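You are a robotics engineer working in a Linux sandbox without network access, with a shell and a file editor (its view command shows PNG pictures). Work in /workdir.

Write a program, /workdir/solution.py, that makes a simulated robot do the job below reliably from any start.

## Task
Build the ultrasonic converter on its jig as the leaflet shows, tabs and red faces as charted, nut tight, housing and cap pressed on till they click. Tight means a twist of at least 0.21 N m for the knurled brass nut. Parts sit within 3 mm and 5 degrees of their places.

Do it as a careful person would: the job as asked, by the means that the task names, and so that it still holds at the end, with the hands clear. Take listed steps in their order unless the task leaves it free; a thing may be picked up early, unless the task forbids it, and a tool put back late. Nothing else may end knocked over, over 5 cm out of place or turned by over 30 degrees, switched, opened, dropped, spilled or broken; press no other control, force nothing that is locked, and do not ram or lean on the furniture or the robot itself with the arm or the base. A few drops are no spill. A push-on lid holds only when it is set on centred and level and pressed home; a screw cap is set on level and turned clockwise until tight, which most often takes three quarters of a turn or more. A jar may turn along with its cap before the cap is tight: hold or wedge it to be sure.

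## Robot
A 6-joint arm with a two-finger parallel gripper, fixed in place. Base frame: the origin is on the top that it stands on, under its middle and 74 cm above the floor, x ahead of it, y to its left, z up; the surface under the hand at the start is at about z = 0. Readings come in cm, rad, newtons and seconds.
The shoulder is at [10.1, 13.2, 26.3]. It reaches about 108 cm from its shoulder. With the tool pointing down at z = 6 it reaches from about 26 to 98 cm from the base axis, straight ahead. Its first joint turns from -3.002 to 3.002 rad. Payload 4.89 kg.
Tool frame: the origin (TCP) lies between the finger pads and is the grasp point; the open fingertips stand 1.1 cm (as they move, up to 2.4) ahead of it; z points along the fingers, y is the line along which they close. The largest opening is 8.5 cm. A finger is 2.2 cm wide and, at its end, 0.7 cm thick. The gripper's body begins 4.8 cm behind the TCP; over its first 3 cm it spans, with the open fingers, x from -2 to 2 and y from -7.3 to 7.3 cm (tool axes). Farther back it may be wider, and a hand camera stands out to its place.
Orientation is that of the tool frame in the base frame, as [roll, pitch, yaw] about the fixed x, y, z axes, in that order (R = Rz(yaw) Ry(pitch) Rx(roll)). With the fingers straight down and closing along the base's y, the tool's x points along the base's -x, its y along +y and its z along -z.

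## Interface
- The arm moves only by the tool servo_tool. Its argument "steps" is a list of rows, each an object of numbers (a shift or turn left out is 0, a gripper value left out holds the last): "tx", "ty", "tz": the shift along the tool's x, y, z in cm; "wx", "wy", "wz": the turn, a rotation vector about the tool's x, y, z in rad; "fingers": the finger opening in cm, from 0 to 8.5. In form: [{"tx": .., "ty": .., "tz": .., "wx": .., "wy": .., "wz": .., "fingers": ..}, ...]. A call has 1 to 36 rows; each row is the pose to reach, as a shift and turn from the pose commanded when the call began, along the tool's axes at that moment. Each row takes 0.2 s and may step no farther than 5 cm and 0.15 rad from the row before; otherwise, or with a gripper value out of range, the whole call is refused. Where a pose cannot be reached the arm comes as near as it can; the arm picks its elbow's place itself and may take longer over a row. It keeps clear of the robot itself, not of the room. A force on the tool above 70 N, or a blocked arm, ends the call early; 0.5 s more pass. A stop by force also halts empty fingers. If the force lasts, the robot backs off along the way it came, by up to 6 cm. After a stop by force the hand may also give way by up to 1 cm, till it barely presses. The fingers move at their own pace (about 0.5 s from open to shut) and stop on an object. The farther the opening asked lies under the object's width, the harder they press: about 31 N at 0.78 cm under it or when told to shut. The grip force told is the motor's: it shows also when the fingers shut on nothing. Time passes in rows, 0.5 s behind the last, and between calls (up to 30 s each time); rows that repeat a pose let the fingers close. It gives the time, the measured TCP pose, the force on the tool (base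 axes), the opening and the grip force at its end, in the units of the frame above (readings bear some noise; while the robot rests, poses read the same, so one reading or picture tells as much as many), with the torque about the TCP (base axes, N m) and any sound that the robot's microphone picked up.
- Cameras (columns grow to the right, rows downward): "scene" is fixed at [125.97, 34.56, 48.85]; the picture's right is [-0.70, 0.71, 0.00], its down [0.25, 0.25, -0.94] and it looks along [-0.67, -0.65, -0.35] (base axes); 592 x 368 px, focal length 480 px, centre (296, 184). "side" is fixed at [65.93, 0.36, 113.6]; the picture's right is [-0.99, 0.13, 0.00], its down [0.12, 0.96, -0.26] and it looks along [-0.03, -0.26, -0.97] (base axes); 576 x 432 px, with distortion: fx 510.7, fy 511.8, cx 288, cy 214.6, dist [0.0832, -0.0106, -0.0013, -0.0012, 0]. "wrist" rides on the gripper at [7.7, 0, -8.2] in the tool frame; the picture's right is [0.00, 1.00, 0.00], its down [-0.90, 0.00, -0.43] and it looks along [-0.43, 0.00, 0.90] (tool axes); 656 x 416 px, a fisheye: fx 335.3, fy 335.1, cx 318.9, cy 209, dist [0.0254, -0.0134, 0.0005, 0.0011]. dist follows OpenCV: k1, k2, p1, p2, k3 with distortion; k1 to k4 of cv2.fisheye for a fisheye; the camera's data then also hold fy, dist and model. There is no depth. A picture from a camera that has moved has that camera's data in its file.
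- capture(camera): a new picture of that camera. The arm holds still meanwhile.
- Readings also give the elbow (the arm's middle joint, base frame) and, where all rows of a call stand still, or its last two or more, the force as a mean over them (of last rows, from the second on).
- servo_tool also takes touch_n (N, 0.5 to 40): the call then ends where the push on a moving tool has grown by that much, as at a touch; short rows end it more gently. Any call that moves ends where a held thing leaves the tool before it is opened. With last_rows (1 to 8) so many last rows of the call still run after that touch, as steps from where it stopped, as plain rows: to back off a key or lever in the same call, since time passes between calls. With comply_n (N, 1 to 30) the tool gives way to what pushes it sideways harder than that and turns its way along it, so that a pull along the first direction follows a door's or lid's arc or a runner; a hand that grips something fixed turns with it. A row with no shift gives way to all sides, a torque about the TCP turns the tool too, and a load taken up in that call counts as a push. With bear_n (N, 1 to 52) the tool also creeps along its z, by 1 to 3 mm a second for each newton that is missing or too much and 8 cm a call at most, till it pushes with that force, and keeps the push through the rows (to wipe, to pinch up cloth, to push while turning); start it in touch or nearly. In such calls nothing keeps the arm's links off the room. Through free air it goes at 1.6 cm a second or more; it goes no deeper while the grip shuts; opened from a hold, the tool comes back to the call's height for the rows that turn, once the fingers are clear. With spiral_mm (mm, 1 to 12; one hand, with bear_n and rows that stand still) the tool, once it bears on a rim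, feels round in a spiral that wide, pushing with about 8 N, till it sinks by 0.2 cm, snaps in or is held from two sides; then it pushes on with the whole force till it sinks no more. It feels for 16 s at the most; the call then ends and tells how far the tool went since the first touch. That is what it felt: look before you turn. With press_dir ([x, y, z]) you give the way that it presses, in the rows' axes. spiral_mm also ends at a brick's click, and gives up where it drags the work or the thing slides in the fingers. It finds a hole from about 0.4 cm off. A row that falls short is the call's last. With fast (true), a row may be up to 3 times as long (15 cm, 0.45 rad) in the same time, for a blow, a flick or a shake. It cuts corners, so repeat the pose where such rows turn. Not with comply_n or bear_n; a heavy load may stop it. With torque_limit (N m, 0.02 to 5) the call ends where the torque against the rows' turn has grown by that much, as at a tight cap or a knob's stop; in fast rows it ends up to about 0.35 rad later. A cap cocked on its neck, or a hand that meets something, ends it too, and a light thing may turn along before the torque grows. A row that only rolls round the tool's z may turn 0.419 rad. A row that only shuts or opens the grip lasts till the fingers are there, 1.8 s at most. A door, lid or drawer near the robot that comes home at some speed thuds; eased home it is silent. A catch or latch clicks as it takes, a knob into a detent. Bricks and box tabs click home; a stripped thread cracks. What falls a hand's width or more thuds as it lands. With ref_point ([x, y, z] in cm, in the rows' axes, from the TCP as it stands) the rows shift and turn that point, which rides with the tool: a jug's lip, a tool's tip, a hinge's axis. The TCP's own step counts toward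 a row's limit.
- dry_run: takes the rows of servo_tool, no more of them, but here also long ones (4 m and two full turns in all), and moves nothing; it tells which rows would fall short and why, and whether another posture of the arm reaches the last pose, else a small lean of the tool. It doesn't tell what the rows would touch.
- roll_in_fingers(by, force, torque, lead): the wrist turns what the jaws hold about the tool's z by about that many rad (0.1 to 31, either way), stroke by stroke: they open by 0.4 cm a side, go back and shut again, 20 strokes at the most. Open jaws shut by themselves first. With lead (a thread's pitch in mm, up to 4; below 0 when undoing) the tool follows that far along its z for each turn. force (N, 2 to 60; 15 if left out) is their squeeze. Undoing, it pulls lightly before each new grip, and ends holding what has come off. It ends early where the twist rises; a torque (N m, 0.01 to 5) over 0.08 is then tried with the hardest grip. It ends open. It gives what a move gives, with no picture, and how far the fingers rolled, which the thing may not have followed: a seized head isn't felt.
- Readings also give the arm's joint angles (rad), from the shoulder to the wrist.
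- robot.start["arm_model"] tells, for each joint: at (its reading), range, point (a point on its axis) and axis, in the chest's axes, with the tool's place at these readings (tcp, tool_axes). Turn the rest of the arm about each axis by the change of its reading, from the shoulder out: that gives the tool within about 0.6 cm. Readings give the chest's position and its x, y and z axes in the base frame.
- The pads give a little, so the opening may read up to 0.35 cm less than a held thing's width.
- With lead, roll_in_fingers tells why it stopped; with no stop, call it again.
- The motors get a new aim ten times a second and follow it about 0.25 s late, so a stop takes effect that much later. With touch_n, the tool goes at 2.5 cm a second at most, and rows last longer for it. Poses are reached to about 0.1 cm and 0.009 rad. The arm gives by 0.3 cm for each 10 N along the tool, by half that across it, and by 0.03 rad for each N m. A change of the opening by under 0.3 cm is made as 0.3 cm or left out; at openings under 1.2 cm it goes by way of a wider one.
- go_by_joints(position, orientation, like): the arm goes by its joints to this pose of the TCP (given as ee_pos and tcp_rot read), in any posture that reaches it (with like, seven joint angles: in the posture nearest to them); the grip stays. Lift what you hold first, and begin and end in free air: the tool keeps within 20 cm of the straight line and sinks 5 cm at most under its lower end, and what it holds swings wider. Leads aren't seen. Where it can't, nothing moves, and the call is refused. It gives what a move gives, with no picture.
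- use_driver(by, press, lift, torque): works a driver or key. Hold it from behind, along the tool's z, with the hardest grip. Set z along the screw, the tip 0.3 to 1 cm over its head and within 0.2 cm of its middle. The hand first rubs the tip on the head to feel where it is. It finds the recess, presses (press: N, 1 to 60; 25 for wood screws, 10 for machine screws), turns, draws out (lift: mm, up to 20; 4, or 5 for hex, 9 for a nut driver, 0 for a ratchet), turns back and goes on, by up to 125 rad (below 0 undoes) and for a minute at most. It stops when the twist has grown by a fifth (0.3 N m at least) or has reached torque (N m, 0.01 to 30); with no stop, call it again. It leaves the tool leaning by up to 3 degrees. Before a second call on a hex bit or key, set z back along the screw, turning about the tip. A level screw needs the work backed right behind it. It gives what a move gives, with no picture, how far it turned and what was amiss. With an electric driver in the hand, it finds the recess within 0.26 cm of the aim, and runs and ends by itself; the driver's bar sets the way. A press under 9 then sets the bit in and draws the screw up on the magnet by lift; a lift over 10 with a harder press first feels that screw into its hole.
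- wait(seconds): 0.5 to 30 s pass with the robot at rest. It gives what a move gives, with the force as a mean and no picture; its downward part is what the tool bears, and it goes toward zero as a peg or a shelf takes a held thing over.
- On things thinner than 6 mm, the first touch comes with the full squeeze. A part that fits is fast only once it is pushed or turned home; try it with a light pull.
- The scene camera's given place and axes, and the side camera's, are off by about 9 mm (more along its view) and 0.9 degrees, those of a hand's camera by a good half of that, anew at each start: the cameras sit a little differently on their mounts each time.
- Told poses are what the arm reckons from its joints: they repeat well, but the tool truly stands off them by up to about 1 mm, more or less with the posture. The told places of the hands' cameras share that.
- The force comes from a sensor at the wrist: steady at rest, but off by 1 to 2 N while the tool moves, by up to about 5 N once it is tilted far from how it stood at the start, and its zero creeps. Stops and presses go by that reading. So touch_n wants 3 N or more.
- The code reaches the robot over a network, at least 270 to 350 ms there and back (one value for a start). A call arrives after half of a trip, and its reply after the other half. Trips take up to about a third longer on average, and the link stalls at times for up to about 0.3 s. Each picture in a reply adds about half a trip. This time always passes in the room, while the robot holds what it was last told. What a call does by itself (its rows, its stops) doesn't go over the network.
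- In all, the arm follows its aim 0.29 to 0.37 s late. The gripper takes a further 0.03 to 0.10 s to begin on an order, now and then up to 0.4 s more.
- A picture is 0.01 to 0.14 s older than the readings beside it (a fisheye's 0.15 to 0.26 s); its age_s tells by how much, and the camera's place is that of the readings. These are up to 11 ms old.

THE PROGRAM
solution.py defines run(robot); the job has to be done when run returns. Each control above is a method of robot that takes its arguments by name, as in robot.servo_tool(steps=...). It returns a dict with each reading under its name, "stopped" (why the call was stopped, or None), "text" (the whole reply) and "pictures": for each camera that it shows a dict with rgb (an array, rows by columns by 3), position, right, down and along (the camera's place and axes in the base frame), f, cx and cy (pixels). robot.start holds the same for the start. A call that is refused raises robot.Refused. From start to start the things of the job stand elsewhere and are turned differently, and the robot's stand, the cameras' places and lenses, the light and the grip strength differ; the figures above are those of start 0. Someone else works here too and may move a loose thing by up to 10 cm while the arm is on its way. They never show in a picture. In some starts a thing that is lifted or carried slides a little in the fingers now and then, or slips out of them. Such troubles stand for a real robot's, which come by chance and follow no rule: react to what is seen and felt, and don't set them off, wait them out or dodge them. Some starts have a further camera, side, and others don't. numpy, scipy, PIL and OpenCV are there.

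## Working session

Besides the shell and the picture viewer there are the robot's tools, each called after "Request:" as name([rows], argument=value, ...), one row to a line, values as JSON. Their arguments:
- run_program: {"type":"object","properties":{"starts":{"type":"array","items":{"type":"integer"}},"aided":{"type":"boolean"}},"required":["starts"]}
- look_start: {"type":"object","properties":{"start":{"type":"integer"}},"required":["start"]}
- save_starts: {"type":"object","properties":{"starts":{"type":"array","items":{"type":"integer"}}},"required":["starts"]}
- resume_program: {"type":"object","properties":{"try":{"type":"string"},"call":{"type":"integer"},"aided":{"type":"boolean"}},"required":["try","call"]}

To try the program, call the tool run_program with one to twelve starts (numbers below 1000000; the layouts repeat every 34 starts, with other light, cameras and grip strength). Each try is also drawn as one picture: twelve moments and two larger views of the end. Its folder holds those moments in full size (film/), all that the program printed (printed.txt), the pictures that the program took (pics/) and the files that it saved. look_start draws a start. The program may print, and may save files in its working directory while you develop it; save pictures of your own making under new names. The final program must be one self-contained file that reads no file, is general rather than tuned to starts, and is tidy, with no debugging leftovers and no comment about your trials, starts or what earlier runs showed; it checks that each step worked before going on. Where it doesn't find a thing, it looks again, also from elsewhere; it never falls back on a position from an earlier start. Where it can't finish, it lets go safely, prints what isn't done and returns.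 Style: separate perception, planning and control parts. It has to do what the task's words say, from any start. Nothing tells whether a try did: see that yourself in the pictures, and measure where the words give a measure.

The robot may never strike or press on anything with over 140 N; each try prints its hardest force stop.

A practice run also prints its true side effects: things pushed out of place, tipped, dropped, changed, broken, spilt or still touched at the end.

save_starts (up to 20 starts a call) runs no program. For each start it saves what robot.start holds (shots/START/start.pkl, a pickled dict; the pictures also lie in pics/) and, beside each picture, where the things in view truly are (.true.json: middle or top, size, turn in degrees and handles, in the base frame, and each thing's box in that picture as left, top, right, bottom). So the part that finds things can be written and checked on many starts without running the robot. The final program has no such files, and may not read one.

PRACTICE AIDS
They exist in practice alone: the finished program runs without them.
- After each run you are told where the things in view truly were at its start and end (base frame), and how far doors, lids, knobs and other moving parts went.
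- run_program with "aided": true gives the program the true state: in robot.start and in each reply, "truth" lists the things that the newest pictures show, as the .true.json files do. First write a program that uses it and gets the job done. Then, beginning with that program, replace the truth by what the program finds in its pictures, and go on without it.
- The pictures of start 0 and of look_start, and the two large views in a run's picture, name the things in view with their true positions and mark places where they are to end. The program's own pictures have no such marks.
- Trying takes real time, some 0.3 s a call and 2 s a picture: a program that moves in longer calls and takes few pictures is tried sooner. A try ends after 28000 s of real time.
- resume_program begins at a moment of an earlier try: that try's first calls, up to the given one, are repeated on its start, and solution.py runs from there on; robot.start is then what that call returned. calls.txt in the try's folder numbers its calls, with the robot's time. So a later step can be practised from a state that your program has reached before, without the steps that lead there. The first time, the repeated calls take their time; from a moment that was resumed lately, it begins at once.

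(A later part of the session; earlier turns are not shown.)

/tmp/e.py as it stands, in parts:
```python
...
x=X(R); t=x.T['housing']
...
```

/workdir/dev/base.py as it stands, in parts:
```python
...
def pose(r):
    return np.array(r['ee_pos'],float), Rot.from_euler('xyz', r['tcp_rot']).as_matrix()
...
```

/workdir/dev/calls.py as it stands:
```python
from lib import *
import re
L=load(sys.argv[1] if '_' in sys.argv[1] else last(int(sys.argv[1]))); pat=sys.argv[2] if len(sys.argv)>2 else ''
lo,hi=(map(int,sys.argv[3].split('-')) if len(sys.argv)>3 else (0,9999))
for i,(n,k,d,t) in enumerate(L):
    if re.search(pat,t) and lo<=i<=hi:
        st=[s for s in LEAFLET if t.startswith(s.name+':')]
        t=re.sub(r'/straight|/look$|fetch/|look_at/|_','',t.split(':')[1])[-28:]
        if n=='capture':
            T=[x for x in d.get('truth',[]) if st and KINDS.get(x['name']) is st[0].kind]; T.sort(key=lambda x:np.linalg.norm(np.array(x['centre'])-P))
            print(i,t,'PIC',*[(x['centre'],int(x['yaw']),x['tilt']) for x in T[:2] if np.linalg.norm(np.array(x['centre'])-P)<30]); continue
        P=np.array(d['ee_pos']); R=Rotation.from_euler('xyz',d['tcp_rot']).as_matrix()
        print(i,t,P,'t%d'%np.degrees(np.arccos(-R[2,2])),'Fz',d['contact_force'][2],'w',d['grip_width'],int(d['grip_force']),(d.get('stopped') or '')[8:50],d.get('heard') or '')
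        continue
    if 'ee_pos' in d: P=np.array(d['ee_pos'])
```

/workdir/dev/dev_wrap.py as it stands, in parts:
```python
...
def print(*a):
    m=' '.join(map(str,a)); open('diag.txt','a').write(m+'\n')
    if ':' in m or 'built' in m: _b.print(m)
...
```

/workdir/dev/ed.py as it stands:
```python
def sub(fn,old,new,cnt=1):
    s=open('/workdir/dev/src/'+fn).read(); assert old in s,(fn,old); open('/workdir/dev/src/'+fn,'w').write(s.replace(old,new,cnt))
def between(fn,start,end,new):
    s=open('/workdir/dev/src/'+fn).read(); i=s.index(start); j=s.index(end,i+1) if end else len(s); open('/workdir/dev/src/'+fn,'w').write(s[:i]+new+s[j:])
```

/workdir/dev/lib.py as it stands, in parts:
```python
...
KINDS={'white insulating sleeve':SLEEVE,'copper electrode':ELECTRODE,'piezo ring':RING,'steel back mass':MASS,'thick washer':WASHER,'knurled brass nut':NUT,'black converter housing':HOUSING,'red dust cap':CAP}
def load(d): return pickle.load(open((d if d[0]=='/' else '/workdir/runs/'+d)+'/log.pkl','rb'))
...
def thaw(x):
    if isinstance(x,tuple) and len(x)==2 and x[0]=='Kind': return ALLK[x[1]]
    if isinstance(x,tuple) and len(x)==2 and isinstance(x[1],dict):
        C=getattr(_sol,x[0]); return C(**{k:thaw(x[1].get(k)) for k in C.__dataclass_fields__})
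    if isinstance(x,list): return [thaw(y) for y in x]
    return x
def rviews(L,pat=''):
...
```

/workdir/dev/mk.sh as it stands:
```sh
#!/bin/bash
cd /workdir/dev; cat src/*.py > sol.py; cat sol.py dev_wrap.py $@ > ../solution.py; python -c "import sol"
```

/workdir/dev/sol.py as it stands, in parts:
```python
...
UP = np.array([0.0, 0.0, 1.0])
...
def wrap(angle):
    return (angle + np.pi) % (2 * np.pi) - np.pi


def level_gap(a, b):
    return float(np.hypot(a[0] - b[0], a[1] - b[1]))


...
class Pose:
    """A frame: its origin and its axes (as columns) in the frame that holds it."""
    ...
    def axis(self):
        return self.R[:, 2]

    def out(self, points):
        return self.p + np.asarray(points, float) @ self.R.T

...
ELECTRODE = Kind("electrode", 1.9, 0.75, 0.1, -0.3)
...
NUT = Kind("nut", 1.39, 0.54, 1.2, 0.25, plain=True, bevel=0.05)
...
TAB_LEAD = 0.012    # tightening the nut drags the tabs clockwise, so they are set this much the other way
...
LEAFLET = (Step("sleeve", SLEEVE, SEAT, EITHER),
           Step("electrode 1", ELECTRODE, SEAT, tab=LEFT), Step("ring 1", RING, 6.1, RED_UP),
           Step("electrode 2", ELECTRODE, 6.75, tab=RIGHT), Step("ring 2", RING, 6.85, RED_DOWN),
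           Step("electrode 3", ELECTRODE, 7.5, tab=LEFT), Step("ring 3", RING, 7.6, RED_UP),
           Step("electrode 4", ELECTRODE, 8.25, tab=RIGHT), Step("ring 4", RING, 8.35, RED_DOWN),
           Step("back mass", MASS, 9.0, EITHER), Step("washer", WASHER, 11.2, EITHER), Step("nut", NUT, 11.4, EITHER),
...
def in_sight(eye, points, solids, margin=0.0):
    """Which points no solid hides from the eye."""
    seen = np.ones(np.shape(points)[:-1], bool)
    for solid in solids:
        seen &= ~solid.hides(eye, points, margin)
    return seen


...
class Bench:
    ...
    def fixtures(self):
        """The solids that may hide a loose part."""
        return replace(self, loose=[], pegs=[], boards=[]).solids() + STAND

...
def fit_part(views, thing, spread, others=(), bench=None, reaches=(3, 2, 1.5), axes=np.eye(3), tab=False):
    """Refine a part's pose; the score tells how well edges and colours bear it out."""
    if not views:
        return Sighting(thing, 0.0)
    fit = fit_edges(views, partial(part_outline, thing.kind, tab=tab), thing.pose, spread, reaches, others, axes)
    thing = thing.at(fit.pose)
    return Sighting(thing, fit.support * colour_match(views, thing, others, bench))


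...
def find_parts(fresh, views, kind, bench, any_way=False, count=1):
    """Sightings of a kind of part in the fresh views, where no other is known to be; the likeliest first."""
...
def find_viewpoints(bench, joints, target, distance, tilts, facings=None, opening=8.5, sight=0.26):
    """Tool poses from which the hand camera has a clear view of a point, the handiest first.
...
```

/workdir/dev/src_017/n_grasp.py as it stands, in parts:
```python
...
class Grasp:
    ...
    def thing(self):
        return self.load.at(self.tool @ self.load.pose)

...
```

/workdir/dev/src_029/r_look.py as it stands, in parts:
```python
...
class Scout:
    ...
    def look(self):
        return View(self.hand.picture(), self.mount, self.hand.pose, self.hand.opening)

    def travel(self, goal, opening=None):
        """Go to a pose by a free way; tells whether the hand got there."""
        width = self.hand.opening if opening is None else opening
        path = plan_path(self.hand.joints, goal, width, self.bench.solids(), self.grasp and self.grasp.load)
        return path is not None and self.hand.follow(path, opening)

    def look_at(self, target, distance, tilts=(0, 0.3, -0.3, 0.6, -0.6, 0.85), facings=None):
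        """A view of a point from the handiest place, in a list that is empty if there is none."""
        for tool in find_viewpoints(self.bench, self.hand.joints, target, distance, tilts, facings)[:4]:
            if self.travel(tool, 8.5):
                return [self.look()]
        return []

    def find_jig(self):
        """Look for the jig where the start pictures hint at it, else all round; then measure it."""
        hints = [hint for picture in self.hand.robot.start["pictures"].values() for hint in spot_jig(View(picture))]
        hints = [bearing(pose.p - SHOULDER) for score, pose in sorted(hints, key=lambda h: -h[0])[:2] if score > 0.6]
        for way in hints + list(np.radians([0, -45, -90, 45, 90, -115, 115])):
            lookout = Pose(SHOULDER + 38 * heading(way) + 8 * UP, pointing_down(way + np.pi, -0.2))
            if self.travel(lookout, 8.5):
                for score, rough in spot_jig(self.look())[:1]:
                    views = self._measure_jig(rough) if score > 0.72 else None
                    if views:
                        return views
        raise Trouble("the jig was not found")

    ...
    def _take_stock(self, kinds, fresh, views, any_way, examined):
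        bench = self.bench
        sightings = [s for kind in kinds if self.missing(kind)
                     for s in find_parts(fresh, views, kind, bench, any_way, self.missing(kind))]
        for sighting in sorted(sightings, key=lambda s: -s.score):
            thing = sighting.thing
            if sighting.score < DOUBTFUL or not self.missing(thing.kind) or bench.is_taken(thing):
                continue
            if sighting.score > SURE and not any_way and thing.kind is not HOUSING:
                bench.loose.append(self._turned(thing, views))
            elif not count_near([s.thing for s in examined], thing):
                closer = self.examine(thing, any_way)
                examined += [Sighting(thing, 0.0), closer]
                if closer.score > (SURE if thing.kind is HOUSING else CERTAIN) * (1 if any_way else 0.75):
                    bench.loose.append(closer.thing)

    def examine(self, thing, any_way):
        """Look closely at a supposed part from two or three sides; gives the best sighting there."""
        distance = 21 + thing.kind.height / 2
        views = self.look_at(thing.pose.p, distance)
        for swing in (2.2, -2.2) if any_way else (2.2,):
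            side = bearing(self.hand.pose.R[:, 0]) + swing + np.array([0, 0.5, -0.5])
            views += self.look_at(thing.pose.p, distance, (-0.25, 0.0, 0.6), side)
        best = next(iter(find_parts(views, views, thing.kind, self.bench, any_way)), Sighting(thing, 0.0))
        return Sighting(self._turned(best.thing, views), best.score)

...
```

```bash
cd /workdir/dev; export OMP_NUM_THREADS=1; python calls.py 031_start221 '' | cut -c1-120; cat > k17.py <<'E'
from lib import *
L=load('031_start221'); V=rviews(L); b=V[0].bench; T=np.array([11.5,-11.6,0.6])
for i,v in enumerate(V):
    S=find_parts([v],V[:i+1],NUT,b,True); print(v.index,in_sight(v.pose.p,T+UP,b.fixtures()),[(s.thing.pose.p,round(s.score,2)) for s in S[:1]])
j=np.delete(L[1][2]['joint angles'],2)
for d in (21.6,26,32):
  for tilts in ((0, 0.3, -0.3, 0.6, -0.6, 0.85),(1.0,)):
    print(d,[(t.p.round(),round(np.degrees(np.arccos(-t.axis[2])))) for t in find_viewpoints(b,j,T,d,tilts)])
E
python k17.py
```

```text
2 False [(array([30.11, 32.55,  1.06]), np.float64(0.02))]
4 False [(array([ 11.68, -11.43,   0.92]), np.float64(0.75))]
6 True [(array([ 11.48, -11.67,   0.6 ]), np.float64(0.7))]
8 False []
10 False []
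12 False []
14 True [(array([ 11.48, -11.7 ,   0.6 ]), np.float64(0.74))]
16 True [(array([ 11.48, -11.7 ,   0.6 ]), np.float64(0.74))]
18 True [(array([ 11.48, -11.69,   0.6 ]), np.float64(0.74))]
20 True [(array([ 11.48, -11.69,   0.6 ]), np.float64(0.74))]
22 True []
24 True [(array([ 11.48, -11.7 ,   0.6 ]), np.float64(0.74))]
26 True []
28 True []
30 True [(array([ 11.48, -11.69,   0.6 ]), np.float64(0.74))]
21.6 []
21.6 [(array([ 23., -12.,   6.]), 57)]
26 [(array([ 20., -12.,  15.]), 34), (array([ 20., -15.,  15.]), 34), (array([20., -9., 15.]), 34), (array([ 18., -17.,  15.]), 34)]
26 [(array([ 26., -12.,   9.]), 57)]
32 [(array([ 24., -16.,  19.]), 34), (array([ 25., -12.,  19.]), 34), (array([24., -7., 19.]), 34), (array([22., -3., 19.]), 34), (array([ 22., -20.,  19.]), 34)]
32 [(array([ 30., -12.,  13.]), 57)]Traceback (most recent call last):
  File "/workdir/dev/calls.py", line 8, in <module>
    t=re.sub(r'/straight|/look$|fetch/|look_at/|_','',t.split(':')[1])[-28:]
                                                      ~~~~~~~~~~~~^^^
IndexError: list index out of range
```

```bash
cd /workdir/dev; export OMP_NUM_THREADS=1; python - <<'E'
from ed import *
between('r_look.py','''        """A view of a point from the handiest''','    def find_jig(','''        """A view of a point from the handiest place, farther off if need be, in a list that is empty if there is none."""
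        for far in (1.0, 1.25, 1.5):
            for tool in find_viewpoints(self.bench, self.hand.joints, target, far * distance, tilts, facings)[:4]:
                if self.travel(tool, 8.5):
                    return [self.look()]
        return []

''')
sub('r_look.py','closer = self.examine(thing, any_way)','closer = self.examine(thing, any_way) or sighting')
sub('r_look.py','gives the best sighting there."""','gives the best sighting there, or None if it can\'t."""')
sub('r_look.py','''        best = next(iter(find_parts(views, views''','''        if not views:
            return None
        best = next(iter(find_parts(views, views''')
E
sed -i "s/t.split(':')\[1\]/t.split(':')[-1]/" calls.py; ./mk.sh res.py
```

```text
(no output)
```

Request:
resume_program(try="030_start221", call=238)

```text
start 221: the program ran to its end; ended at 1009 s after 107 calls; force stops 0; side effects: none; picture: runs/032_start221/film.png
truly, at the start (base frame, cm): white insulating sleeve middle [30.6, -25.1, 3.5], turned -80.0 degrees; copper electrode middle [30.0, -64.5, 2.6], turned 58.0 degrees; piezo ring middle [22.6, -14.3, 2.3], turned -80.0 degrees; copper electrode middle [35.5, -67.0, 2.6], turned -98.0 degrees; piezo ring middle [28.5, -13.3, 2.3], turned -80.0 degrees; copper electrode middle [26.6, -73.4, 2.6], turned 85.0 degrees; piezo ring middle [29.5, -19.2, 2.3], turned -80.0 degrees; copper electrode middle [32.1, -76.0, 2.6], turned -118.0 degrees; piezo ring middle [23.6, -20.2, 2.3], turned -80.0 degrees; steel back mass middle [39.2, -1.6, 1.1], turned 28.0 degrees; thick washer middle [24.7, -26.1, 2.1], turned -80.0 degrees; knurled brass nut middle [16.2, -5.5, 0.6], turned -58.0 degrees; black converter housing middle [15.3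, -52.8, 2.9], turned -100.0 degrees; red dust cap middle [37.9, -43.7, 0.8], turned -146.0 degrees; leaflet middle [57.5, -18.4, 13.3], turned -97.0 degrees
truly, at the end (base frame, cm): copper electrode middle [27.5, -44.2, 8.8], turned -88.0 degrees; piezo ring middle [27.5, -44.0, 7.2], turned -141.0 degrees; steel back mass middle [27.5, -44.0, 10.1], turned -33.0 degrees; thick washer middle [27.6, -44.0, 11.3], turned -97.0 degrees; black converter housing middle [27.5, -44.0, 10.0], turned 88.0 degrees; red dust cap middle [27.5, -44.0, 14.8], turned -174.0 degrees; ring board middle [26.6, -19.7, 1.2], turned -80.0 degrees; electrode board middle [31.1, -70.2, 1.2], turned -110.0 degrees; leaflet middle [57.5, -18.4, 13.3], turned -97.0 degrees
built
```

```bash
cd /workdir/dev; export OMP_NUM_THREADS=1; python calls.py 032_start221 '^nut' 1-24 | cut -c1-120; ./mk.sh
```

```text
1 un/bring/stock/search/travel [23.46 -8.27 23.27] t17 Fz -1.7 w 8.48 0  
2 run/bring/stock/search/look PIC
3 un/bring/stock/search/travel [22.38  4.44 23.  ] t17 Fz -1.3 w 8.48 0  
4 run/bring/stock/search/look PIC
5 rch/takestock/examine/travel [ 21.4  -11.19  16.48] t34 Fz -2.5 w 8.48 0  
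6 earch/takestock/examine/look PIC
7 un/bring/stock/search/travel [ 24.82 -12.09  19.89] t34 Fz -2.5 w 8.48 0  
8 run/bring/stock/search/look PIC
9 rch/takestock/examine/travel [ 21.02 -11.63  15.78] t34 Fz -2.0 w 8.48 0  
10 earch/takestock/examine/look PIC
11 un/bring/stock/search/travel [ 24.79 -12.06  19.87] t34 Fz -2.6 w 8.48 0  
12 run/bring/stock/search/look PIC
13 rch/takestock/examine/travel [ 21.   -11.68  15.86] t34 Fz -2.2 w 8.48 0  
14 earch/takestock/examine/look PIC
15 run/bring/travel [ 19.08 -11.74  27.71] t52 Fz -3.0 w 3.47 0  
16 run/bring/travel [ 18.75 -11.69   6.38] t54 Fz -2.7 w 3.47 0  
17 run/bring/isthere PIC
18 run/bring/take/reachin [ 15.12 -11.66   3.73] t55 Fz -3.2 w 3.47 0  
19 run/bring/take/reachin [ 12.99 -11.68   2.41] t55 Fz -3.1 w 3.47 0  
20 run/bring/take/grip/fingers [ 12.99 -11.69   2.42] t54 Fz -3.1 w 2.81 16  
21 run/bring/take [ 13.15 -11.68   3.7 ] t55 Fz -3.4 w 2.81 16  
22 run/bring/park/travel [ 37.19 -48.23   8.83] t61 Fz -0.3 w 2.81 16  
23 run/bring/park/travel [ 11.37 -69.04   5.27] t55 Fz 0.9 w 2.81 15  
24 run/bring/park/checkload PIC
```

Request:
run_program(starts=[228,229,230,231,232,233,234,235,236,237,238,239])

```text
start 228: the program ran to its end; ended at 987 s after 339 calls; force stops 0; side effects: none; picture: runs/033_start228/film.png
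truly, at the start (base frame, cm): white insulating sleeve middle [18.7, -38.9, 3.5], turned -87.0 degrees; copper electrode middle [10.0, -69.9, 2.6], turned 88.0 degrees; piezo ring middle [12.2, -27.2, 2.3], turned -87.0 degrees; copper electrode middle [16.0, -69.4, 2.6], turned -68.0 degrees; piezo ring middle [18.2, -26.9, 2.3], turned -87.0 degrees; copper electrode middle [11.6, -79.4, 2.6], turned 115.0 degrees; piezo ring middle [18.4, -32.9, 2.3], turned -87.0 degrees; copper electrode middle [17.6, -78.8, 2.6], turned -88.0 degrees; piezo ring middle [12.5, -33.1, 2.3], turned -87.0 degrees; steel back mass middle [32.2, -21.0, 1.1], turned 7.0 degrees; thick washer middle [12.7, -39.1, 2.1], turned -87.0 degrees; knurled brass nut middle [31.1, -31.6, 0.6], turned -12.0 degrees; black converter housing middle [18.8, -91.8, 2.9], turned 5.0 degrees; red dust cap middle [38.4, -88.2, 0.8], turned -4.0 degrees; electrode board middle [13.8, -74.4, 1.2], turned -80.0 degrees; ring board middle [15.4, -33.0, 1.2], turned -87.0 degrees
truly, at the end (base frame, cm): white insulating sleeve middle [22.5, -53.9, 7.5], turned -87.0 degrees; copper electrode middle [22.5, -53.7, 8.1], turned 89.0 degrees; piezo ring middle [22.5, -53.9, 6.4], turned -132.0 degrees; copper electrode middle [22.5, -53.7, 6.6], turned 90.0 degrees; piezo ring middle [22.5, -54.0, 7.2], turned -67.0 degrees; copper electrode middle [22.4, -54.2, 8.8], turned -90.0 degrees; piezo ring middle [22.4, -53.9, 7.9], turned -42.0 degrees; copper electrode middle [22.5, -54.2, 7.3], turned -88.0 degrees; piezo ring middle [22.5, -54.0, 8.7], turned -67.0 degrees; steel back mass middle [22.5, -54.0, 10.1], turned -22.0 degrees; thick washer middle [22.5, -53.9, 11.3], turned -70.0 degrees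; knurled brass nut middle [22.5, -54.0, 12.0], turned -43.0 degrees; black converter housing middle [22.5, -54.0, 10.0], turned -179.0 degrees; red dust cap middle [22.5, -54.0, 14.8], turned -157.0 degrees; ring board middle [15.4, -33.0, 1.2], turned -87.0 degrees; electrode board middle [13.8, -74.4, 1.2], turned -80.0 degrees
The converter is built.

start 229: the program ran to its end; ended at 1001 s after 339 calls; force stops 0; side effects: none; picture: runs/033_start229/film.png
truly, at the start (base frame, cm): white insulating sleeve middle [65.9, -25.7, 3.5], turned 164.0 degrees; copper electrode middle [32.0, -21.9, 2.6], turned -22.0 degrees; piezo ring middle [79.1, -23.3, 2.3], turned 164.0 degrees; copper electrode middle [30.5, -27.7, 2.6], turned -178.0 degrees; piezo ring middle [77.4, -29.1, 2.3], turned 164.0 degrees; copper electrode middle [22.5, -20.1, 2.6], turned 5.0 degrees; piezo ring middle [71.7, -27.4, 2.3], turned 164.0 degrees; copper electrode middle [21.0, -26.0, 2.6], turned 162.0 degrees; piezo ring middle [73.3, -21.6, 2.3], turned 164.0 degrees; steel back mass middle [91.8, -28.3, 1.1], turned -167.0 degrees; thick washer middle [67.6, -19.9, 2.1], turned 164.0 degrees; knurled brass nut middle [77.8, -41.0, 0.6], turned 95.0 degrees; black converter housing middle [29.2, -39.3, 2.9], turned -107.0 degrees; red dust cap middle [12.4, -22.5, 0.8], turned -99.0 degrees
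truly, at the end (base frame, cm): white insulating sleeve middle [51.0, -27.5, 7.5], turned -164.0 degrees; copper electrode middle [50.7, -27.4, 8.8], turned 180.0 degrees; piezo ring middle [50.9, -27.5, 6.4], turned -136.0 degrees; copper electrode middle [51.3, -27.5, 6.6], turned 1.0 degrees; piezo ring middle [50.9, -27.5, 8.7], turned -153.0 degrees; copper electrode middle [51.2, -27.5, 8.1], turned -1.0 degrees; piezo ring middle [50.9, -27.4, 7.9], turned -166.0 degrees; copper electrode middle [50.8, -27.5, 7.3], turned 179.0 degrees; piezo ring middle [50.9, -27.5, 7.2], turned -137.0 degrees; steel back mass middle [51.0, -27.5, 10.1], turned -138.0 degrees; thick washer middle [51.0, -27.5, 11.3], turned -167.0 degrees; knurled brass nut middle [51.0, -27.5, 12.0], turned 104.0 degrees; black converter housing middle [51.0, -27.5, 10.0], turned -173.0 degrees; red dust cap middle [51.0, -27.5, 14.8], turned -17.0 degrees; electrode board middle [26.5, -23.9, 1.2], turned 170.0 degrees; ring board middle [72.5, -24.5, 1.2], turned 164.0 degrees
The converter is built.

start 230: the program ran to its end; ended at 1009 s after 343 calls; force stops 0; side effects: none; picture: runs/033_start230/film.png
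truly, at the start (base frame, cm): white insulating sleeve middle [68.3, -27.2, 3.5], turned 178.0 degrees; copper electrode middle [34.5, -26.6, 2.6], turned -12.0 degrees; piezo ring middle [80.5, -21.6, 2.3], turned 178.0 degrees; copper electrode middle [34.1, -32.6, 2.6], turned -168.0 degrees; piezo ring middle [80.3, -27.6, 2.3], turned 178.0 degrees; copper electrode middle [24.9, -26.4, 2.6], turned 15.0 degrees; piezo ring middle [74.3, -27.4, 2.3], turned 178.0 degrees; copper electrode middle [24.5, -32.5, 2.6], turned 172.0 degrees; piezo ring middle [74.5, -21.4, 2.3], turned 178.0 degrees; steel back mass middle [72.3, -40.2, 1.1], turned -114.0 degrees; thick washer middle [68.5, -21.2, 2.1], turned 178.0 degrees; knurled brass nut middle [59.7, -35.8, 0.6], turned 171.0 degrees; black converter housing middle [34.4, -44.2, 2.9], turned -99.0 degrees; red dust cap middle [29.7, -16.0, 0.8], turned 14.0 degrees; leaflet middle [71.1, -58.0, 13.3], turned 177.0 degrees; stack chart middle [25.0, -57.8, 13.3], turned 173.0 degrees
truly, at the end (base frame, cm): white insulating sleeve middle [51.0, -27.5, 7.5], turned -150.0 degrees; copper electrode middle [50.7, -27.5, 8.8], turned 179.0 degrees; piezo ring middle [50.9, -27.5, 6.4], turned -137.0 degrees; copper electrode middle [50.7, -27.5, 7.3], turned 179.0 degrees; piezo ring middle [51.0, -27.5, 8.7], turned -154.0 degrees; copper electrode middle [51.2, -27.5, 8.1], turned -1.0 degrees; piezo ring middle [50.9, -27.5, 7.9], turned -154.0 degrees; copper electrode middle [51.3, -27.5, 6.6], turned -1.0 degrees; piezo ring middle [50.9, -27.5, 7.2], turned -137.0 degrees; steel back mass middle [51.0, -27.4, 10.1], turned -71.0 degrees; thick washer middle [51.0, -27.5, 11.3], turned -161.0 degrees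; knurled brass nut middle [51.0, -27.5, 12.0], turned -129.0 degrees; black converter housing middle [51.0, -27.5, 10.0], turned 165.0 degrees; red dust cap middle [51.0, -27.5, 14.8], turned 67.0 degrees; electrode board middle [29.5, -29.5, 1.2], turned -180.0 degrees; ring board middle [74.4, -24.4, 1.2], turned 178.0 degrees
The converter is built.

start 231: the program ran to its end; ended at 1030 s after 354 calls; force stops 0; side effects: none; picture: runs/033_start231/film.png
truly, at the start (base frame, cm): white insulating sleeve middle [70.2, -9.6, 3.5], turned -160.0 degrees; copper electrode middle [33.0, -10.6, 2.6], turned 17.0 degrees; piezo ring middle [79.5, 0.1, 2.3], turned -160.0 degrees; copper electrode middle [35.5, -16.1, 2.6], turned -139.0 degrees; piezo ring middle [81.5, -5.5, 2.3], turned -160.0 degrees; copper electrode middle [24.6, -15.2, 2.6], turned 44.0 degrees; piezo ring middle [75.9, -7.6, 2.3], turned -160.0 degrees; copper electrode middle [27.1, -20.7, 2.6], turned -159.0 degrees; piezo ring middle [73.8, -2.0, 2.3], turned -160.0 degrees; steel back mass middle [68.6, -20.7, 1.1], turned -16.0 degrees; thick washer middle [68.2, -4.0, 2.1], turned -160.0 degrees; knurled brass nut middle [54.3, 4.6, 0.6], turned -62.0 degrees; black converter housing middle [39.7, 11.2, 2.9], turned -45.0 degrees; red dust cap middle [16.3, 9.9, 0.8], turned -116.0 degrees; stack chart middle [29.2, -38.2, 13.3], turned -180.0 degrees
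truly, at the end (base frame, cm): white insulating sleeve middle [50.9, -7.5, 7.5], turned -150.0 degrees; copper electrode middle [51.2, -7.4, 8.1], turned 0.0 degrees; piezo ring middle [50.9, -7.5, 6.4], turned -129.0 degrees; copper electrode middle [50.7, -7.5, 7.3], turned -179.0 degrees; piezo ring middle [50.9, -7.5, 7.2], turned -145.0 degrees; copper electrode middle [50.7, -7.5, 8.8], turned -178.0 degrees; piezo ring middle [50.9, -7.5, 7.9], turned -129.0 degrees; copper electrode middle [51.2, -7.5, 6.6], turned 0.0 degrees; piezo ring middle [50.9, -7.5, 8.7], turned -146.0 degrees; steel back mass middle [51.0, -7.5, 10.1], turned 27.0 degrees; thick washer middle [51.0, -7.5, 11.3], turned -148.0 degrees; knurled brass nut middle [51.0, -7.5, 12.0], turned -61.0 degrees; black converter housing middle [51.0, -7.5, 10.0], turned -135.0 degrees; red dust cap middle [51.0, -7.5, 14.8], turned -129.0 degrees; electrode board middle [30.0, -15.6, 1.2], turned -151.0 degrees; ring board middle [74.9, -4.8, 1.2], turned -160.0 degrees
The converter is built.

start 232: the program ran to its end; ended at 1006 s after 349 calls; force stops 0; side effects: none; picture: runs/033_start232/film.png
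truly, at the start (base frame, cm): white insulating sleeve middle [17.2, 48.4, 3.5], turned -119.0 degrees; copper electrode middle [31.2, 23.3, 2.6], turned 94.0 degrees; piezo ring middle [17.7, 61.8, 2.3], turned -119.0 degrees; copper electrode middle [37.1, 24.4, 2.6], turned -62.0 degrees; piezo ring middle [23.0, 59.0, 2.3], turned -119.0 degrees; copper electrode middle [33.8, 14.0, 2.6], turned 121.0 degrees; piezo ring middle [20.1, 53.7, 2.3], turned -119.0 degrees; copper electrode middle [39.7, 15.2, 2.6], turned -82.0 degrees; piezo ring middle [14.8, 56.6, 2.3], turned -119.0 degrees; steel back mass middle [29.8, 75.7, 1.1], turned 68.0 degrees; thick washer middle [11.9, 51.3, 2.1], turned -119.0 degrees; knurled brass nut middle [26.4, 81.8, 0.6], turned -33.0 degrees; black converter housing middle [35.4, -4.4, 2.9], turned -128.0 degrees; red dust cap middle [16.4, 35.0, 0.8], turned -78.0 degrees; ring board middle [17.5, 55.1, 1.2], turned -119.0 degrees
truly, at the end (base frame, cm): white insulating sleeve middle [27.5, 40.9, 7.5], turned -90.0 degrees; copper electrode middle [27.5, 40.7, 8.8], turned -90.0 degrees; piezo ring middle [27.4, 40.9, 6.4], turned -134.0 degrees; copper electrode middle [27.5, 41.2, 8.1], turned 92.0 degrees; piezo ring middle [27.5, 40.9, 7.2], turned -88.0 degrees; copper electrode middle [27.4, 41.2, 6.6], turned 92.0 degrees; piezo ring middle [27.5, 40.9, 7.9], turned -133.0 degrees; copper electrode middle [27.5, 40.7, 7.3], turned -89.0 degrees; piezo ring middle [27.5, 40.9, 8.7], turned -118.0 degrees; steel back mass middle [27.5, 41.0, 10.1], turned 99.0 degrees; thick washer middle [27.5, 41.1, 11.3], turned -111.0 degrees; knurled brass nut middle [27.5, 41.0, 12.0], turned -21.0 degrees; black converter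 housing middle [27.5, 41.0, 10.0], turned -134.0 degrees; red dust cap middle [27.5, 41.0, 14.8], turned -66.0 degrees; ring board middle [17.5, 55.1, 1.2], turned -119.0 degrees; electrode board middle [35.5, 19.2, 1.2], turned -74.0 degrees
The converter is built.

start 233: the program ran to its end; ended at 973 s after 324 calls; force stops 0; side effects: none; picture: runs/033_start233/film.png
truly, at the start (base frame, cm): white insulating sleeve middle [15.6, 56.7, 3.5], turned -129.0 degrees; copper electrode middle [16.5, 34.1, 2.6], turned 66.0 degrees; piezo ring middle [18.4, 69.8, 2.3], turned -129.0 degrees; copper electrode middle [22.2, 32.3, 2.6], turned -90.0 degrees; piezo ring middle [23.1, 66.1, 2.3], turned -129.0 degrees; copper electrode middle [14.3, 24.8, 2.6], turned 93.0 degrees; piezo ring middle [19.3, 61.4, 2.3], turned -129.0 degrees; copper electrode middle [20.1, 23.0, 2.6], turned -110.0 degrees; piezo ring middle [14.6, 65.2, 2.3], turned -129.0 degrees; steel back mass middle [21.2, 83.2, 1.1], turned -87.0 degrees; thick washer middle [10.9, 60.5, 2.1], turned -129.0 degrees; knurled brass nut middle [34.2, 69.9, 0.6], turned 140.0 degrees; black converter housing middle [37.0, 3.9, 2.9], turned -107.0 degrees; red dust cap middle [39.1, 54.9, 0.8], turned 127.0 degrees; stack chart middle [58.2, 25.7, 13.3], turned -93.0 degrees
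truly, at the end (base frame, cm): white insulating sleeve middle [27.5, 51.0, 7.5], turned -98.0 degrees; copper electrode middle [27.5, 51.2, 8.1], turned 89.0 degrees; piezo ring middle [27.5, 50.9, 6.4], turned -37.0 degrees; copper electrode middle [27.5, 50.8, 8.8], turned -89.0 degrees; piezo ring middle [27.5, 50.9, 8.7], turned -113.0 degrees; copper electrode middle [27.5, 51.2, 6.6], turned 92.0 degrees; piezo ring middle [27.5, 50.9, 7.9], turned -113.0 degrees; copper electrode middle [27.5, 50.8, 7.3], turned -88.0 degrees; piezo ring middle [27.5, 50.9, 7.2], turned -128.0 degrees; steel back mass middle [27.6, 51.0, 10.1], turned -74.0 degrees; thick washer middle [27.5, 51.0, 11.3], turned -114.0 degrees; knurled brass nut middle [27.5, 51.0, 12.0], turned 142.0 degrees; black converter housing middle [27.5, 51.0, 10.0], turned 117.0 degrees; red dust cap middle [27.5, 51.0, 14.8], turned 148.0 degrees; ring board middle [17.0, 63.3, 1.2], turned -129.0 degrees; electrode board middle [18.3, 28.6, 1.2], turned -102.0 degrees
The converter is built.

start 234: the program ran to its end; ended at 1033 s after 350 calls; force stops 0; side effects: none; picture: runs/033_start234/film.png
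truly, at the start (base frame, cm): white insulating sleeve middle [66.1, -25.8, 3.5], turned -164.0 degrees; copper electrode middle [36.0, -27.7, 2.6], turned -11.0 degrees; piezo ring middle [76.0, -16.7, 2.3], turned -164.0 degrees; copper electrode middle [35.7, -33.7, 2.6], turned -167.0 degrees; piezo ring middle [77.6, -22.5, 2.3], turned -164.0 degrees; copper electrode middle [26.4, -27.8, 2.6], turned 16.0 degrees; piezo ring middle [71.9, -24.1, 2.3], turned -164.0 degrees; copper electrode middle [26.1, -33.8, 2.6], turned 173.0 degrees; piezo ring middle [70.2, -18.4, 2.3], turned -164.0 degrees; steel back mass middle [87.2, -33.8, 1.1], turned -63.0 degrees; thick washer middle [64.4, -20.0, 2.1], turned -164.0 degrees; knurled brass nut middle [94.9, -28.8, 0.6], turned 124.0 degrees; black converter housing middle [11.7, -34.0, 2.9], turned -19.0 degrees; red dust cap middle [38.1, -10.3, 0.8], turned -146.0 degrees; electrode board middle [31.1, -30.7, 1.2], turned -179.0 degrees; stack chart middle [29.1, -60.9, 13.3], turned -179.0 degrees
truly, at the end (base frame, cm): white insulating sleeve middle [51.0, -27.5, 7.5], turned -129.0 degrees; copper electrode middle [51.3, -27.4, 8.1], turned 0.0 degrees; piezo ring middle [51.0, -27.5, 6.4], turned -134.0 degrees; copper electrode middle [50.8, -27.5, 7.3], turned -178.0 degrees; piezo ring middle [50.9, -27.5, 8.7], turned -134.0 degrees; copper electrode middle [50.7, -27.5, 8.8], turned -179.0 degrees; piezo ring middle [50.9, -27.5, 7.9], turned -134.0 degrees; copper electrode middle [51.2, -27.5, 6.6], turned 1.0 degrees; piezo ring middle [50.9, -27.5, 7.2], turned -134.0 degrees; steel back mass middle [51.0, -27.5, 10.1], turned -34.0 degrees; thick washer middle [51.0, -27.5, 11.3],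 turned -126.0 degrees; knurled brass nut middle [51.0, -27.5, 12.0], turned -131.0 degrees; black converter housing middle [51.0, -27.5, 10.0], turned 5.0 degrees; red dust cap middle [51.0, -27.5, 14.8], turned -111.0 degrees; electrode board middle [31.1, -30.7, 1.2], turned -179.0 degrees; ring board middle [71.0, -21.3, 1.2], turned -164.0 degrees
electrode 4: it slipped out of the fingers
The converter is built.

start 235: the program ran to its end; ended at 935 s after 318 calls; force stops 0; side effects: none; picture: runs/033_start235/film.png
truly, at the start (base frame, cm): white insulating sleeve middle [32.1, -27.7, 3.5], turned -69.0 degrees; copper electrode middle [21.0, -62.7, 2.6], turned 70.0 degrees; piezo ring middle [22.2, -18.7, 2.3], turned -69.0 degrees; copper electrode middle [26.9, -64.0, 2.6], turned -86.0 degrees; piezo ring middle [27.8, -16.5, 2.3], turned -69.0 degrees; copper electrode middle [19.6, -72.2, 2.6], turned 97.0 degrees; piezo ring middle [30.0, -22.1, 2.3], turned -69.0 degrees; copper electrode middle [25.5, -73.5, 2.6], turned -106.0 degrees; piezo ring middle [24.4, -24.3, 2.3], turned -69.0 degrees; steel back mass middle [40.6, -20.0, 1.1], turned 174.0 degrees; thick washer middle [26.5, -29.9, 2.1], turned -69.0 degrees; knurled brass nut middle [39.1, -39.1, 0.6], turned 34.0 degrees; black converter housing middle [24.8, -87.5, 2.9], turned 151.0 degrees; red dust cap middle [42.9, -64.0, 0.8], turned -165.0 degrees; electrode board middle [23.2, -68.1, 1.2], turned -98.0 degrees
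truly, at the end (base frame, cm): white insulating sleeve middle [27.5, -48.9, 7.5], turned -96.0 degrees; copper electrode middle [27.5, -49.2, 7.3], turned -90.0 degrees; piezo ring middle [27.5, -49.0, 7.9], turned -83.0 degrees; copper electrode middle [27.6, -49.1, 8.8], turned -91.0 degrees; piezo ring middle [27.5, -48.9, 7.2], turned -128.0 degrees; copper electrode middle [27.6, -48.7, 8.1], turned 93.0 degrees; piezo ring middle [27.6, -48.9, 6.4], turned -128.0 degrees; copper electrode middle [27.6, -48.7, 6.6], turned 93.0 degrees; piezo ring middle [27.6, -48.9, 8.7], turned -83.0 degrees; steel back mass middle [27.5, -49.0, 10.1], turned 128.0 degrees; thick washer middle [27.5, -49.0, 11.3], turned -84.0 degrees; knurled brass nut middle [27.5, -49.0, 12.0], turned -20.0 degrees; black converter housing middle [27.5, -49.0, 10.0], turned -125.0 degrees; red dust cap middle [27.5, -49.0, 14.8], turned 179.0 degrees; electrode board middle [23.2, -68.1, 1.2], turned -98.0 degrees; ring board middle [27.2, -23.2, 1.2], turned -69.0 degrees
The converter is built.

start 236: the program ran to its end; ended at 1029 s after 348 calls; force stops 0; side effects: none; picture: runs/033_start236/film.png
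truly, at the start (base frame, cm): white insulating sleeve middle [25.0, -39.1, 3.5], turned -97.0 degrees; copper electrode middle [6.6, -73.6, 2.6], turned 81.0 degrees; piezo ring middle [20.6, -26.5, 2.3], turned -97.0 degrees; copper electrode middle [12.6, -73.8, 2.6], turned -75.0 degrees; piezo ring middle [26.5, -27.2, 2.3], turned -97.0 degrees; copper electrode middle [7.0, -83.2, 2.6], turned 108.0 degrees; piezo ring middle [25.8, -33.2, 2.3], turned -97.0 degrees; copper electrode middle [13.0, -83.3, 2.6], turned -95.0 degrees; piezo ring middle [19.8, -32.4, 2.3], turned -97.0 degrees; steel back mass middle [8.3, -40.2, 1.1], turned 38.0 degrees; thick washer middle [19.1, -38.4, 2.1], turned -97.0 degrees; knurled brass nut middle [27.9, -6.5, 0.6], turned -18.0 degrees; black converter housing middle [23.8, -86.3, 2.9], turned 115.0 degrees; red dust cap middle [24.9, -67.9, 0.8], turned -103.0 degrees; ring board middle [22.8, -32.8, 1.2], turned -97.0 degrees; leaflet middle [44.4, -22.7, 13.3], turned -84.0 degrees
truly, at the end (base frame, cm): white insulating sleeve middle [17.5, -54.0, 7.5], turned -117.0 degrees; copper electrode middle [17.4, -53.7, 6.6], turned 90.0 degrees; piezo ring middle [17.4, -53.9, 7.9], turned 171.0 degrees; copper electrode middle [17.5, -53.8, 8.1], turned 92.0 degrees; piezo ring middle [17.5, -53.9, 8.7], turned -113.0 degrees; copper electrode middle [17.5, -54.2, 7.3], turned -90.0 degrees; piezo ring middle [17.5, -53.9, 6.4], turned -143.0 degrees; copper electrode middle [17.6, -54.2, 8.8], turned -91.0 degrees; piezo ring middle [17.5, -54.0, 7.2], turned -68.0 degrees; steel back mass middle [17.5, -54.0, 10.1], turned -38.0 degrees; thick washer middle [17.5, -53.9, 11.3], turned -98.0 degrees; knurled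 brass nut middle [17.5, -54.0, 12.0], turned -62.0 degrees; black converter housing middle [17.5, -54.0, 10.0], turned 135.0 degrees; red dust cap middle [17.5, -54.0, 14.8], turned -112.0 degrees; ring board middle [22.8, -32.8, 1.2], turned -97.0 degrees; electrode board middle [9.8, -78.5, 1.2], turned -87.0 degrees
The converter is built.

start 237: the program ran to its end; ended at 1146 s after 411 calls; force stops 0; side effects: none; picture: runs/033_start237/film.png
truly, at the start (base frame, cm): white insulating sleeve middle [24.0, -34.9, 3.5], turned -86.0 degrees; copper electrode middle [21.5, -68.8, 2.6], turned 64.0 degrees; piezo ring middle [17.3, -23.3, 2.3], turned -86.0 degrees; copper electrode middle [27.2, -70.7, 2.6], turned -92.0 degrees; piezo ring middle [23.3, -22.9, 2.3], turned -86.0 degrees; copper electrode middle [19.0, -78.0, 2.6], turned 91.0 degrees; piezo ring middle [23.6, -28.9, 2.3], turned -86.0 degrees; copper electrode middle [24.7, -80.0, 2.6], turned -112.0 degrees; piezo ring middle [17.7, -29.3, 2.3], turned -86.0 degrees; steel back mass middle [37.3, -38.2, 1.1], turned -140.0 degrees; thick washer middle [18.0, -35.3, 2.1], turned -86.0 degrees; knurled brass nut middle [33.3, -12.7, 0.6], turned -79.0 degrees; black converter housing middle [31.2, -95.7, 2.9], turned 19.0 degrees; red dust cap middle [17.9, -95.8, 0.8], turned 115.0 degrees
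truly, at the end (base frame, cm): white insulating sleeve middle [22.5, -49.0, 7.5], turned -91.0 degrees; copper electrode middle [22.5, -49.2, 7.3], turned -89.0 degrees; piezo ring middle [22.5, -49.0, 7.9], turned -131.0 degrees; copper electrode middle [22.4, -49.2, 8.8], turned -91.0 degrees; piezo ring middle [22.5, -49.0, 7.2], turned -131.0 degrees; copper electrode middle [22.5, -48.7, 8.1], turned 89.0 degrees; piezo ring middle [22.5, -49.0, 6.4], turned -41.0 degrees; copper electrode middle [22.5, -48.7, 6.6], turned 91.0 degrees; piezo ring middle [22.5, -48.9, 8.7], turned -70.0 degrees; steel back mass middle [22.5, -49.0, 10.1], turned -169.0 degrees; thick washer middle [22.6, -49.0, 11.3], turned -87.0 degrees; knurled brass nut middle [22.5, -49.0, 12.0], turned -153.0 degrees; black converter housing middle [22.5, -49.0, 10.0], turned -62.0 degrees; red dust cap middle [22.5, -49.0, 14.8], turned 113.0 degrees; ring board middle [20.7, -29.1, 1.2], turned -86.0 degrees; electrode board middle [23.1, -74.4, 1.2], turned -104.0 degrees
cap: it slipped out of the fingers
cap: it slipped out of the fingers
The converter is built.

start 238: the program ran to its end; ended at 1069 s after 362 calls; force stops 0; side effects: none; picture: runs/033_start238/film.png
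truly, at the start (base frame, cm): white insulating sleeve middle [64.3, -34.5, 3.5], turned 151.0 degrees; copper electrode middle [33.6, -18.4, 2.6], turned -5.0 degrees; piezo ring middle [77.7, -35.1, 2.3], turned 151.0 degrees; copper electrode middle [33.8, -24.5, 2.6], turned -161.0 degrees; piezo ring middle [74.8, -40.3, 2.3], turned 151.0 degrees; copper electrode middle [24.0, -19.5, 2.6], turned 22.0 degrees; piezo ring middle [69.5, -37.4, 2.3], turned 151.0 degrees; copper electrode middle [24.3, -25.6, 2.6], turned 179.0 degrees; piezo ring middle [72.4, -32.2, 2.3], turned 151.0 degrees; steel back mass middle [95.1, -24.7, 1.1], turned 48.0 degrees; thick washer middle [67.2, -29.3, 2.1], turned 151.0 degrees; knurled brass nut middle [96.0, -36.0, 0.6], turned -17.0 degrees; black converter housing middle [35.6, -37.4, 2.9], turned -55.0 degrees; red dust cap middle [50.0, -8.4, 0.8], turned 18.0 degrees; stack chart middle [29.5, -60.0, 13.3], turned -178.0 degrees; electrode board middle [28.9, -22.0, 1.2], turned -173.0 degrees
truly, at the end (base frame, cm): white insulating sleeve middle [50.9, -27.5, 7.5], turned -150.0 degrees; copper electrode middle [50.7, -27.5, 8.8], turned -180.0 degrees; piezo ring middle [50.9, -27.5, 6.4], turned -134.0 degrees; copper electrode middle [51.2, -27.5, 8.1], turned 0.0 degrees; piezo ring middle [50.9, -27.5, 7.2], turned -163.0 degrees; copper electrode middle [50.7, -27.5, 7.3], turned -179.0 degrees; piezo ring middle [50.9, -27.5, 7.9], turned -134.0 degrees; copper electrode middle [51.2, -27.5, 6.6], turned 0.0 degrees; piezo ring middle [50.9, -27.5, 8.7], turned -179.0 degrees; steel back mass middle [51.0, -27.5, 10.1], turned 166.0 degrees; thick washer middle [50.9, -27.5, 11.3], turned -180.0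 degrees; knurled brass nut middle [51.0, -27.5, 12.0], turned 112.0 degrees; black converter housing middle [51.0, -27.5, 10.0], turned -4.0 degrees; red dust cap middle [51.0, -27.5, 14.8], turned 49.0 degrees; electrode board middle [28.9, -22.0, 1.2], turned -173.0 degrees; ring board middle [71.0, -34.8, 1.2], turned 151.0 degrees
The converter is built.

start 239: the program ran to its end; ended at 1009 s after 343 calls; force stops 0; side effects: none; picture: runs/033_start239/film.png
truly, at the start (base frame, cm): white insulating sleeve middle [36.8, -20.4, 3.5], turned -91.0 degrees; copper electrode middle [19.7, -53.2, 2.6], turned 56.0 degrees; piezo ring middle [31.0, -8.3, 2.3], turned -91.0 degrees; copper electrode middle [25.1, -55.9, 2.6], turned -100.0 degrees; piezo ring middle [37.0, -8.4, 2.3], turned -91.0 degrees; copper electrode middle [16.0, -62.1, 2.6], turned 83.0 degrees; piezo ring middle [36.9, -14.4, 2.3], turned -91.0 degrees; copper electrode middle [21.5, -64.8, 2.6], turned -120.0 degrees; piezo ring middle [30.9, -14.3, 2.3], turned -91.0 degrees; steel back mass middle [35.5, 3.1, 1.1], turned -129.0 degrees; thick washer middle [30.8, -20.3, 2.1], turned -91.0 degrees; knurled brass nut middle [20.9, -22.9, 0.6], turned -114.0 degrees; black converter housing middle [30.8, -80.3, 2.9], turned 6.0 degrees; red dust cap middle [35.5, -60.9, 0.8], turned 133.0 degrees; leaflet middle [55.9, -11.4, 13.3], turned -103.0 degrees; ring board middle [33.9, -14.3, 1.2], turned -91.0 degrees
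truly, at the end (base frame, cm): white insulating sleeve middle [27.5, -38.9, 7.5], turned -120.0 degrees; copper electrode middle [27.5, -39.2, 7.3], turned -90.0 degrees; piezo ring middle [27.5, -39.0, 6.4], turned -136.0 degrees; copper electrode middle [27.4, -39.2, 8.8], turned -89.0 degrees; piezo ring middle [27.5, -39.0, 7.2], turned -136.0 degrees; copper electrode middle [27.5, -38.6, 8.1], turned 90.0 degrees; piezo ring middle [27.5, -38.9, 7.9], turned -136.0 degrees; copper electrode middle [27.5, -38.7, 6.6], turned 94.0 degrees; piezo ring middle [27.5, -38.9, 8.7], turned -120.0 degrees; steel back mass middle [27.5, -39.0, 10.1], turned 157.0 degrees; thick washer middle [27.6, -39.0, 11.3], turned -113.0 degrees; knurled brass nut middle [27.5, -39.0, 12.0], turned -180.0 degrees; black converter housing middle [27.5, -39.0, 10.0], turned -165.0 degrees; red dust cap middle [27.5, -39.0, 14.8], turned 114.0 degrees; electrode board middle [20.6, -59.0, 1.2], turned -112.0 degrees; ring board middle [33.9, -14.3, 1.2], turned -91.0 degrees
The converter is built.
```

```bash
cd /workdir/dev; export OMP_NUM_THREADS=1; cat > k18.py <<'E'
from lib import *
for d in sorted(glob.glob('/workdir/runs/*/log.pkl')):
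    run=d.split('/')[-2]
    if run[:3] not in sys.argv[1:]: continue
    L=load(run); out=[]
    for step in LEAFLET:
        if step.kind is not ELECTRODE: continue
        I=[i for i,x in enumerate(L) if x[0]=='capture' and x[3].startswith(step.name+':')]
        S=[i for i in I if '_stack' in L[i][3]]
        if not S: continue
        s=S[0]; a=max(i for i in I if i<s and '_aim' in L[i][3]); n=min(i for i in I if i>s)
        st={k:thaw(x) for k,x in L[s][2]['state'].items()}; jig=st['bench'].jig; jy=np.radians(round(np.degrees(jig.yaw)/45)*45)
        def true(i):
            T=[x for x in L[i][2]['truth'] if KINDS.get(x['name']) is ELECTRODE and level_gap(x['centre'],jig.p)<3]
            T=max(T,key=lambda x:x['centre'][2],default=None); return np.nan if T is None else np.degrees(wrap(np.radians(T['yaw'])-jy-step.tab+TAB_LEAD))
        def hand(i):
            r=[x[2] for x in L[:i] if 'ee_pos' in x[2]][-1]; return Pose(np.array(r['ee_pos']),Rotation.from_euler('xyz',r['tcp_rot']).as_matrix())
        h=hand(s); est=np.degrees(wrap((h@st['grasp'].load.pose).yaw-jy-step.tab+TAB_LEAD))
        inh=np.degrees(wrap(2*st['grasp'].load.pose.yaw)/2)
        out.append('%s[%s] est %4.1f (inhand %4.1f) held %3.0f after %3.0f'%(step.name[-1],'c' if st['grasp'].load.pose.p[0]<0 else 'f',est,inh,true(s),true(n)))
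    print(run[9:],'%4.0f'%np.degrees(jy),' | '.join(out[:3])); del L
E
python k18.py 021 027
```

```text
18 -180 1[f] est  0.7 (inhand -2.4) held   0 after   0 | 2[f] est  0.9 (inhand  2.9) held   0 after   0 | 3[f] est  0.9 (inhand -1.0) held   2 after   2
24  -90 1[c] est  0.7 (inhand  0.4) held   1 after   1 | 2[f] est  0.8 (inhand -2.4) held   1 after   1 | 3[c] est  0.5 (inhand -0.3) held  -1 after  -2
26  180 1[f] est  0.3 (inhand -3.1) held   2 after   1 | 2[f] est -0.2 (inhand -0.9) held  -2 after  -2 | 3[f] est  0.5 (inhand -1.0) held   2 after   1
29  -90 1[f] est  1.6 (inhand  0.1) held   1 after   1 | 2[f] est  1.2 (inhand  0.6) held   1 after   1 | 3[f] est  0.9 (inhand  1.5) held   2 after   2
30  180 1[f] est  0.3 (inhand  0.4) held  -1 after  -1 | 2[f] est  0.7 (inhand -1.1) held   1 after   1 | 3[f] est  0.6 (inhand -4.3) held  -1 after  -1
31  -90 1[c] est  0.8 (inhand -0.5) held  -1 after  -1 | 2[f] est  0.2 (inhand -3.3) held  -2 after  -2 | 3[c] est  0.5 (inhand  2.6) held   3 after   3
32  -90 1[c] est  0.8 (inhand -0.4) held   1 after   1 | 2[f] est  0.8 (inhand  0.4) held   2 after   2 | 3[c] est  1.0 (inhand  1.2) held   3 after   3
39 -180 1[f] est  0.5 (inhand  0.5) held   0 after   0 | 2[f] est  1.1 (inhand  1.5) held   0 after   0 | 3[f] est  0.8 (inhand -2.7) held   0 after  -1
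43  -90 1[c] est  0.7 (inhand  2.5) held   6 after   6 | 2[f] est  0.3 (inhand  3.2) held   1 after   1 | 3[c] est  0.4 (inhand -0.9) held  -2 after  -2
51  -90 1[c] est  0.5 (inhand  2.1) held   0 after   0 | 2[f] est  0.6 (inhand -1.8) held   2 after   2 | 3[c] est  0.5 (inhand -2.4) held   0 after  -1
102 -180 1[f] est  0.9 (inhand -3.1) held   1 after   1 | 2[f] est  0.9 (inhand  0.8) held   0 after   0 | 3[f] est  0.8 (inhand -1.0) held   1 after   2
103  -90 1[c] est  0.6 (inhand -0.5) held   1 after   1 | 2[f] est  0.8 (inhand  0.7) held  -1 after  -1 | 3[c] est  0.6 (inhand -24.5) held -24 after -22
104  -90 1[c] est  0.8 (inhand -0.8) held   1 after   1 | 2[f] est  0.6 (inhand -2.4) held   0 after   0 | 3[c] est  0.7 (inhand  1.2) held   1 after   1
105  180 1[f] est  0.5 (inhand  0.7) held  -0 after  -0 | 2[f] est  0.7 (inhand  1.8) held   2 after   2 | 3[f] est  0.8 (inhand -2.3) held  -0 after  -0
106  -90 1[c] est  0.4 (inhand -3.1) held  -1 after  -2 | 2[f] est  0.7 (inhand  2.2) held   1 after   1 | 3[c] est  1.0 (inhand -1.8) held  -1 after  -1
107 -180 1[f] est  1.0 (inhand  0.6) held   1 after   1 | 2[f] est  0.4 (inhand  1.3) held   1 after   1 | 3[f] est  0.8 (inhand -1.8) held   0 after   0
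108  -90 1[c] est  1.1 (inhand  2.1) held   0 after   0 | 2[f] est  1.3 (inhand -2.3) held   0 after   0 | 3[c] est  1.2 (inhand  2.4) held   1 after   1
109   45 1[f] est  0.3 (inhand -0.2) held   2 after   2 | 2[f] est  0.7 (inhand  1.2) held   0 after   1 | 3[c] est  0.6 (inhand  1.2) held   2 after   2
110  -90 1[c] est  0.8 (inhand -0.8) held   1 after   1 | 2[f] est  0.7 (inhand  3.3) held   2 after   2 | 3[c] est  0.7 (inhand -3.1) held  -1 after  -1
111  -90 1[c] est  0.8 (inhand  4.2) held   2 after   2 | 2[f] est  1.0 (inhand -2.3) held   0 after   0 | 3[c] est  0.9 (inhand  4.7) held   6 after   2
112  -90 1[c] est  0.8 (inhand  2.7) held   1 after   1 | 2[f] est  0.9 (inhand -2.4) held   0 after   0 | 3[c] est  0.9 (inhand  0.4) held   2 after   2
113 -135 1[f] est  0.4 (inhand  1.5) held   0 after   0 | 2[f] est  0.8 (inhand  0.6) held   3 after   3 | 3[f] est  0.5 (inhand -1.6) held  -1 after  -1
```

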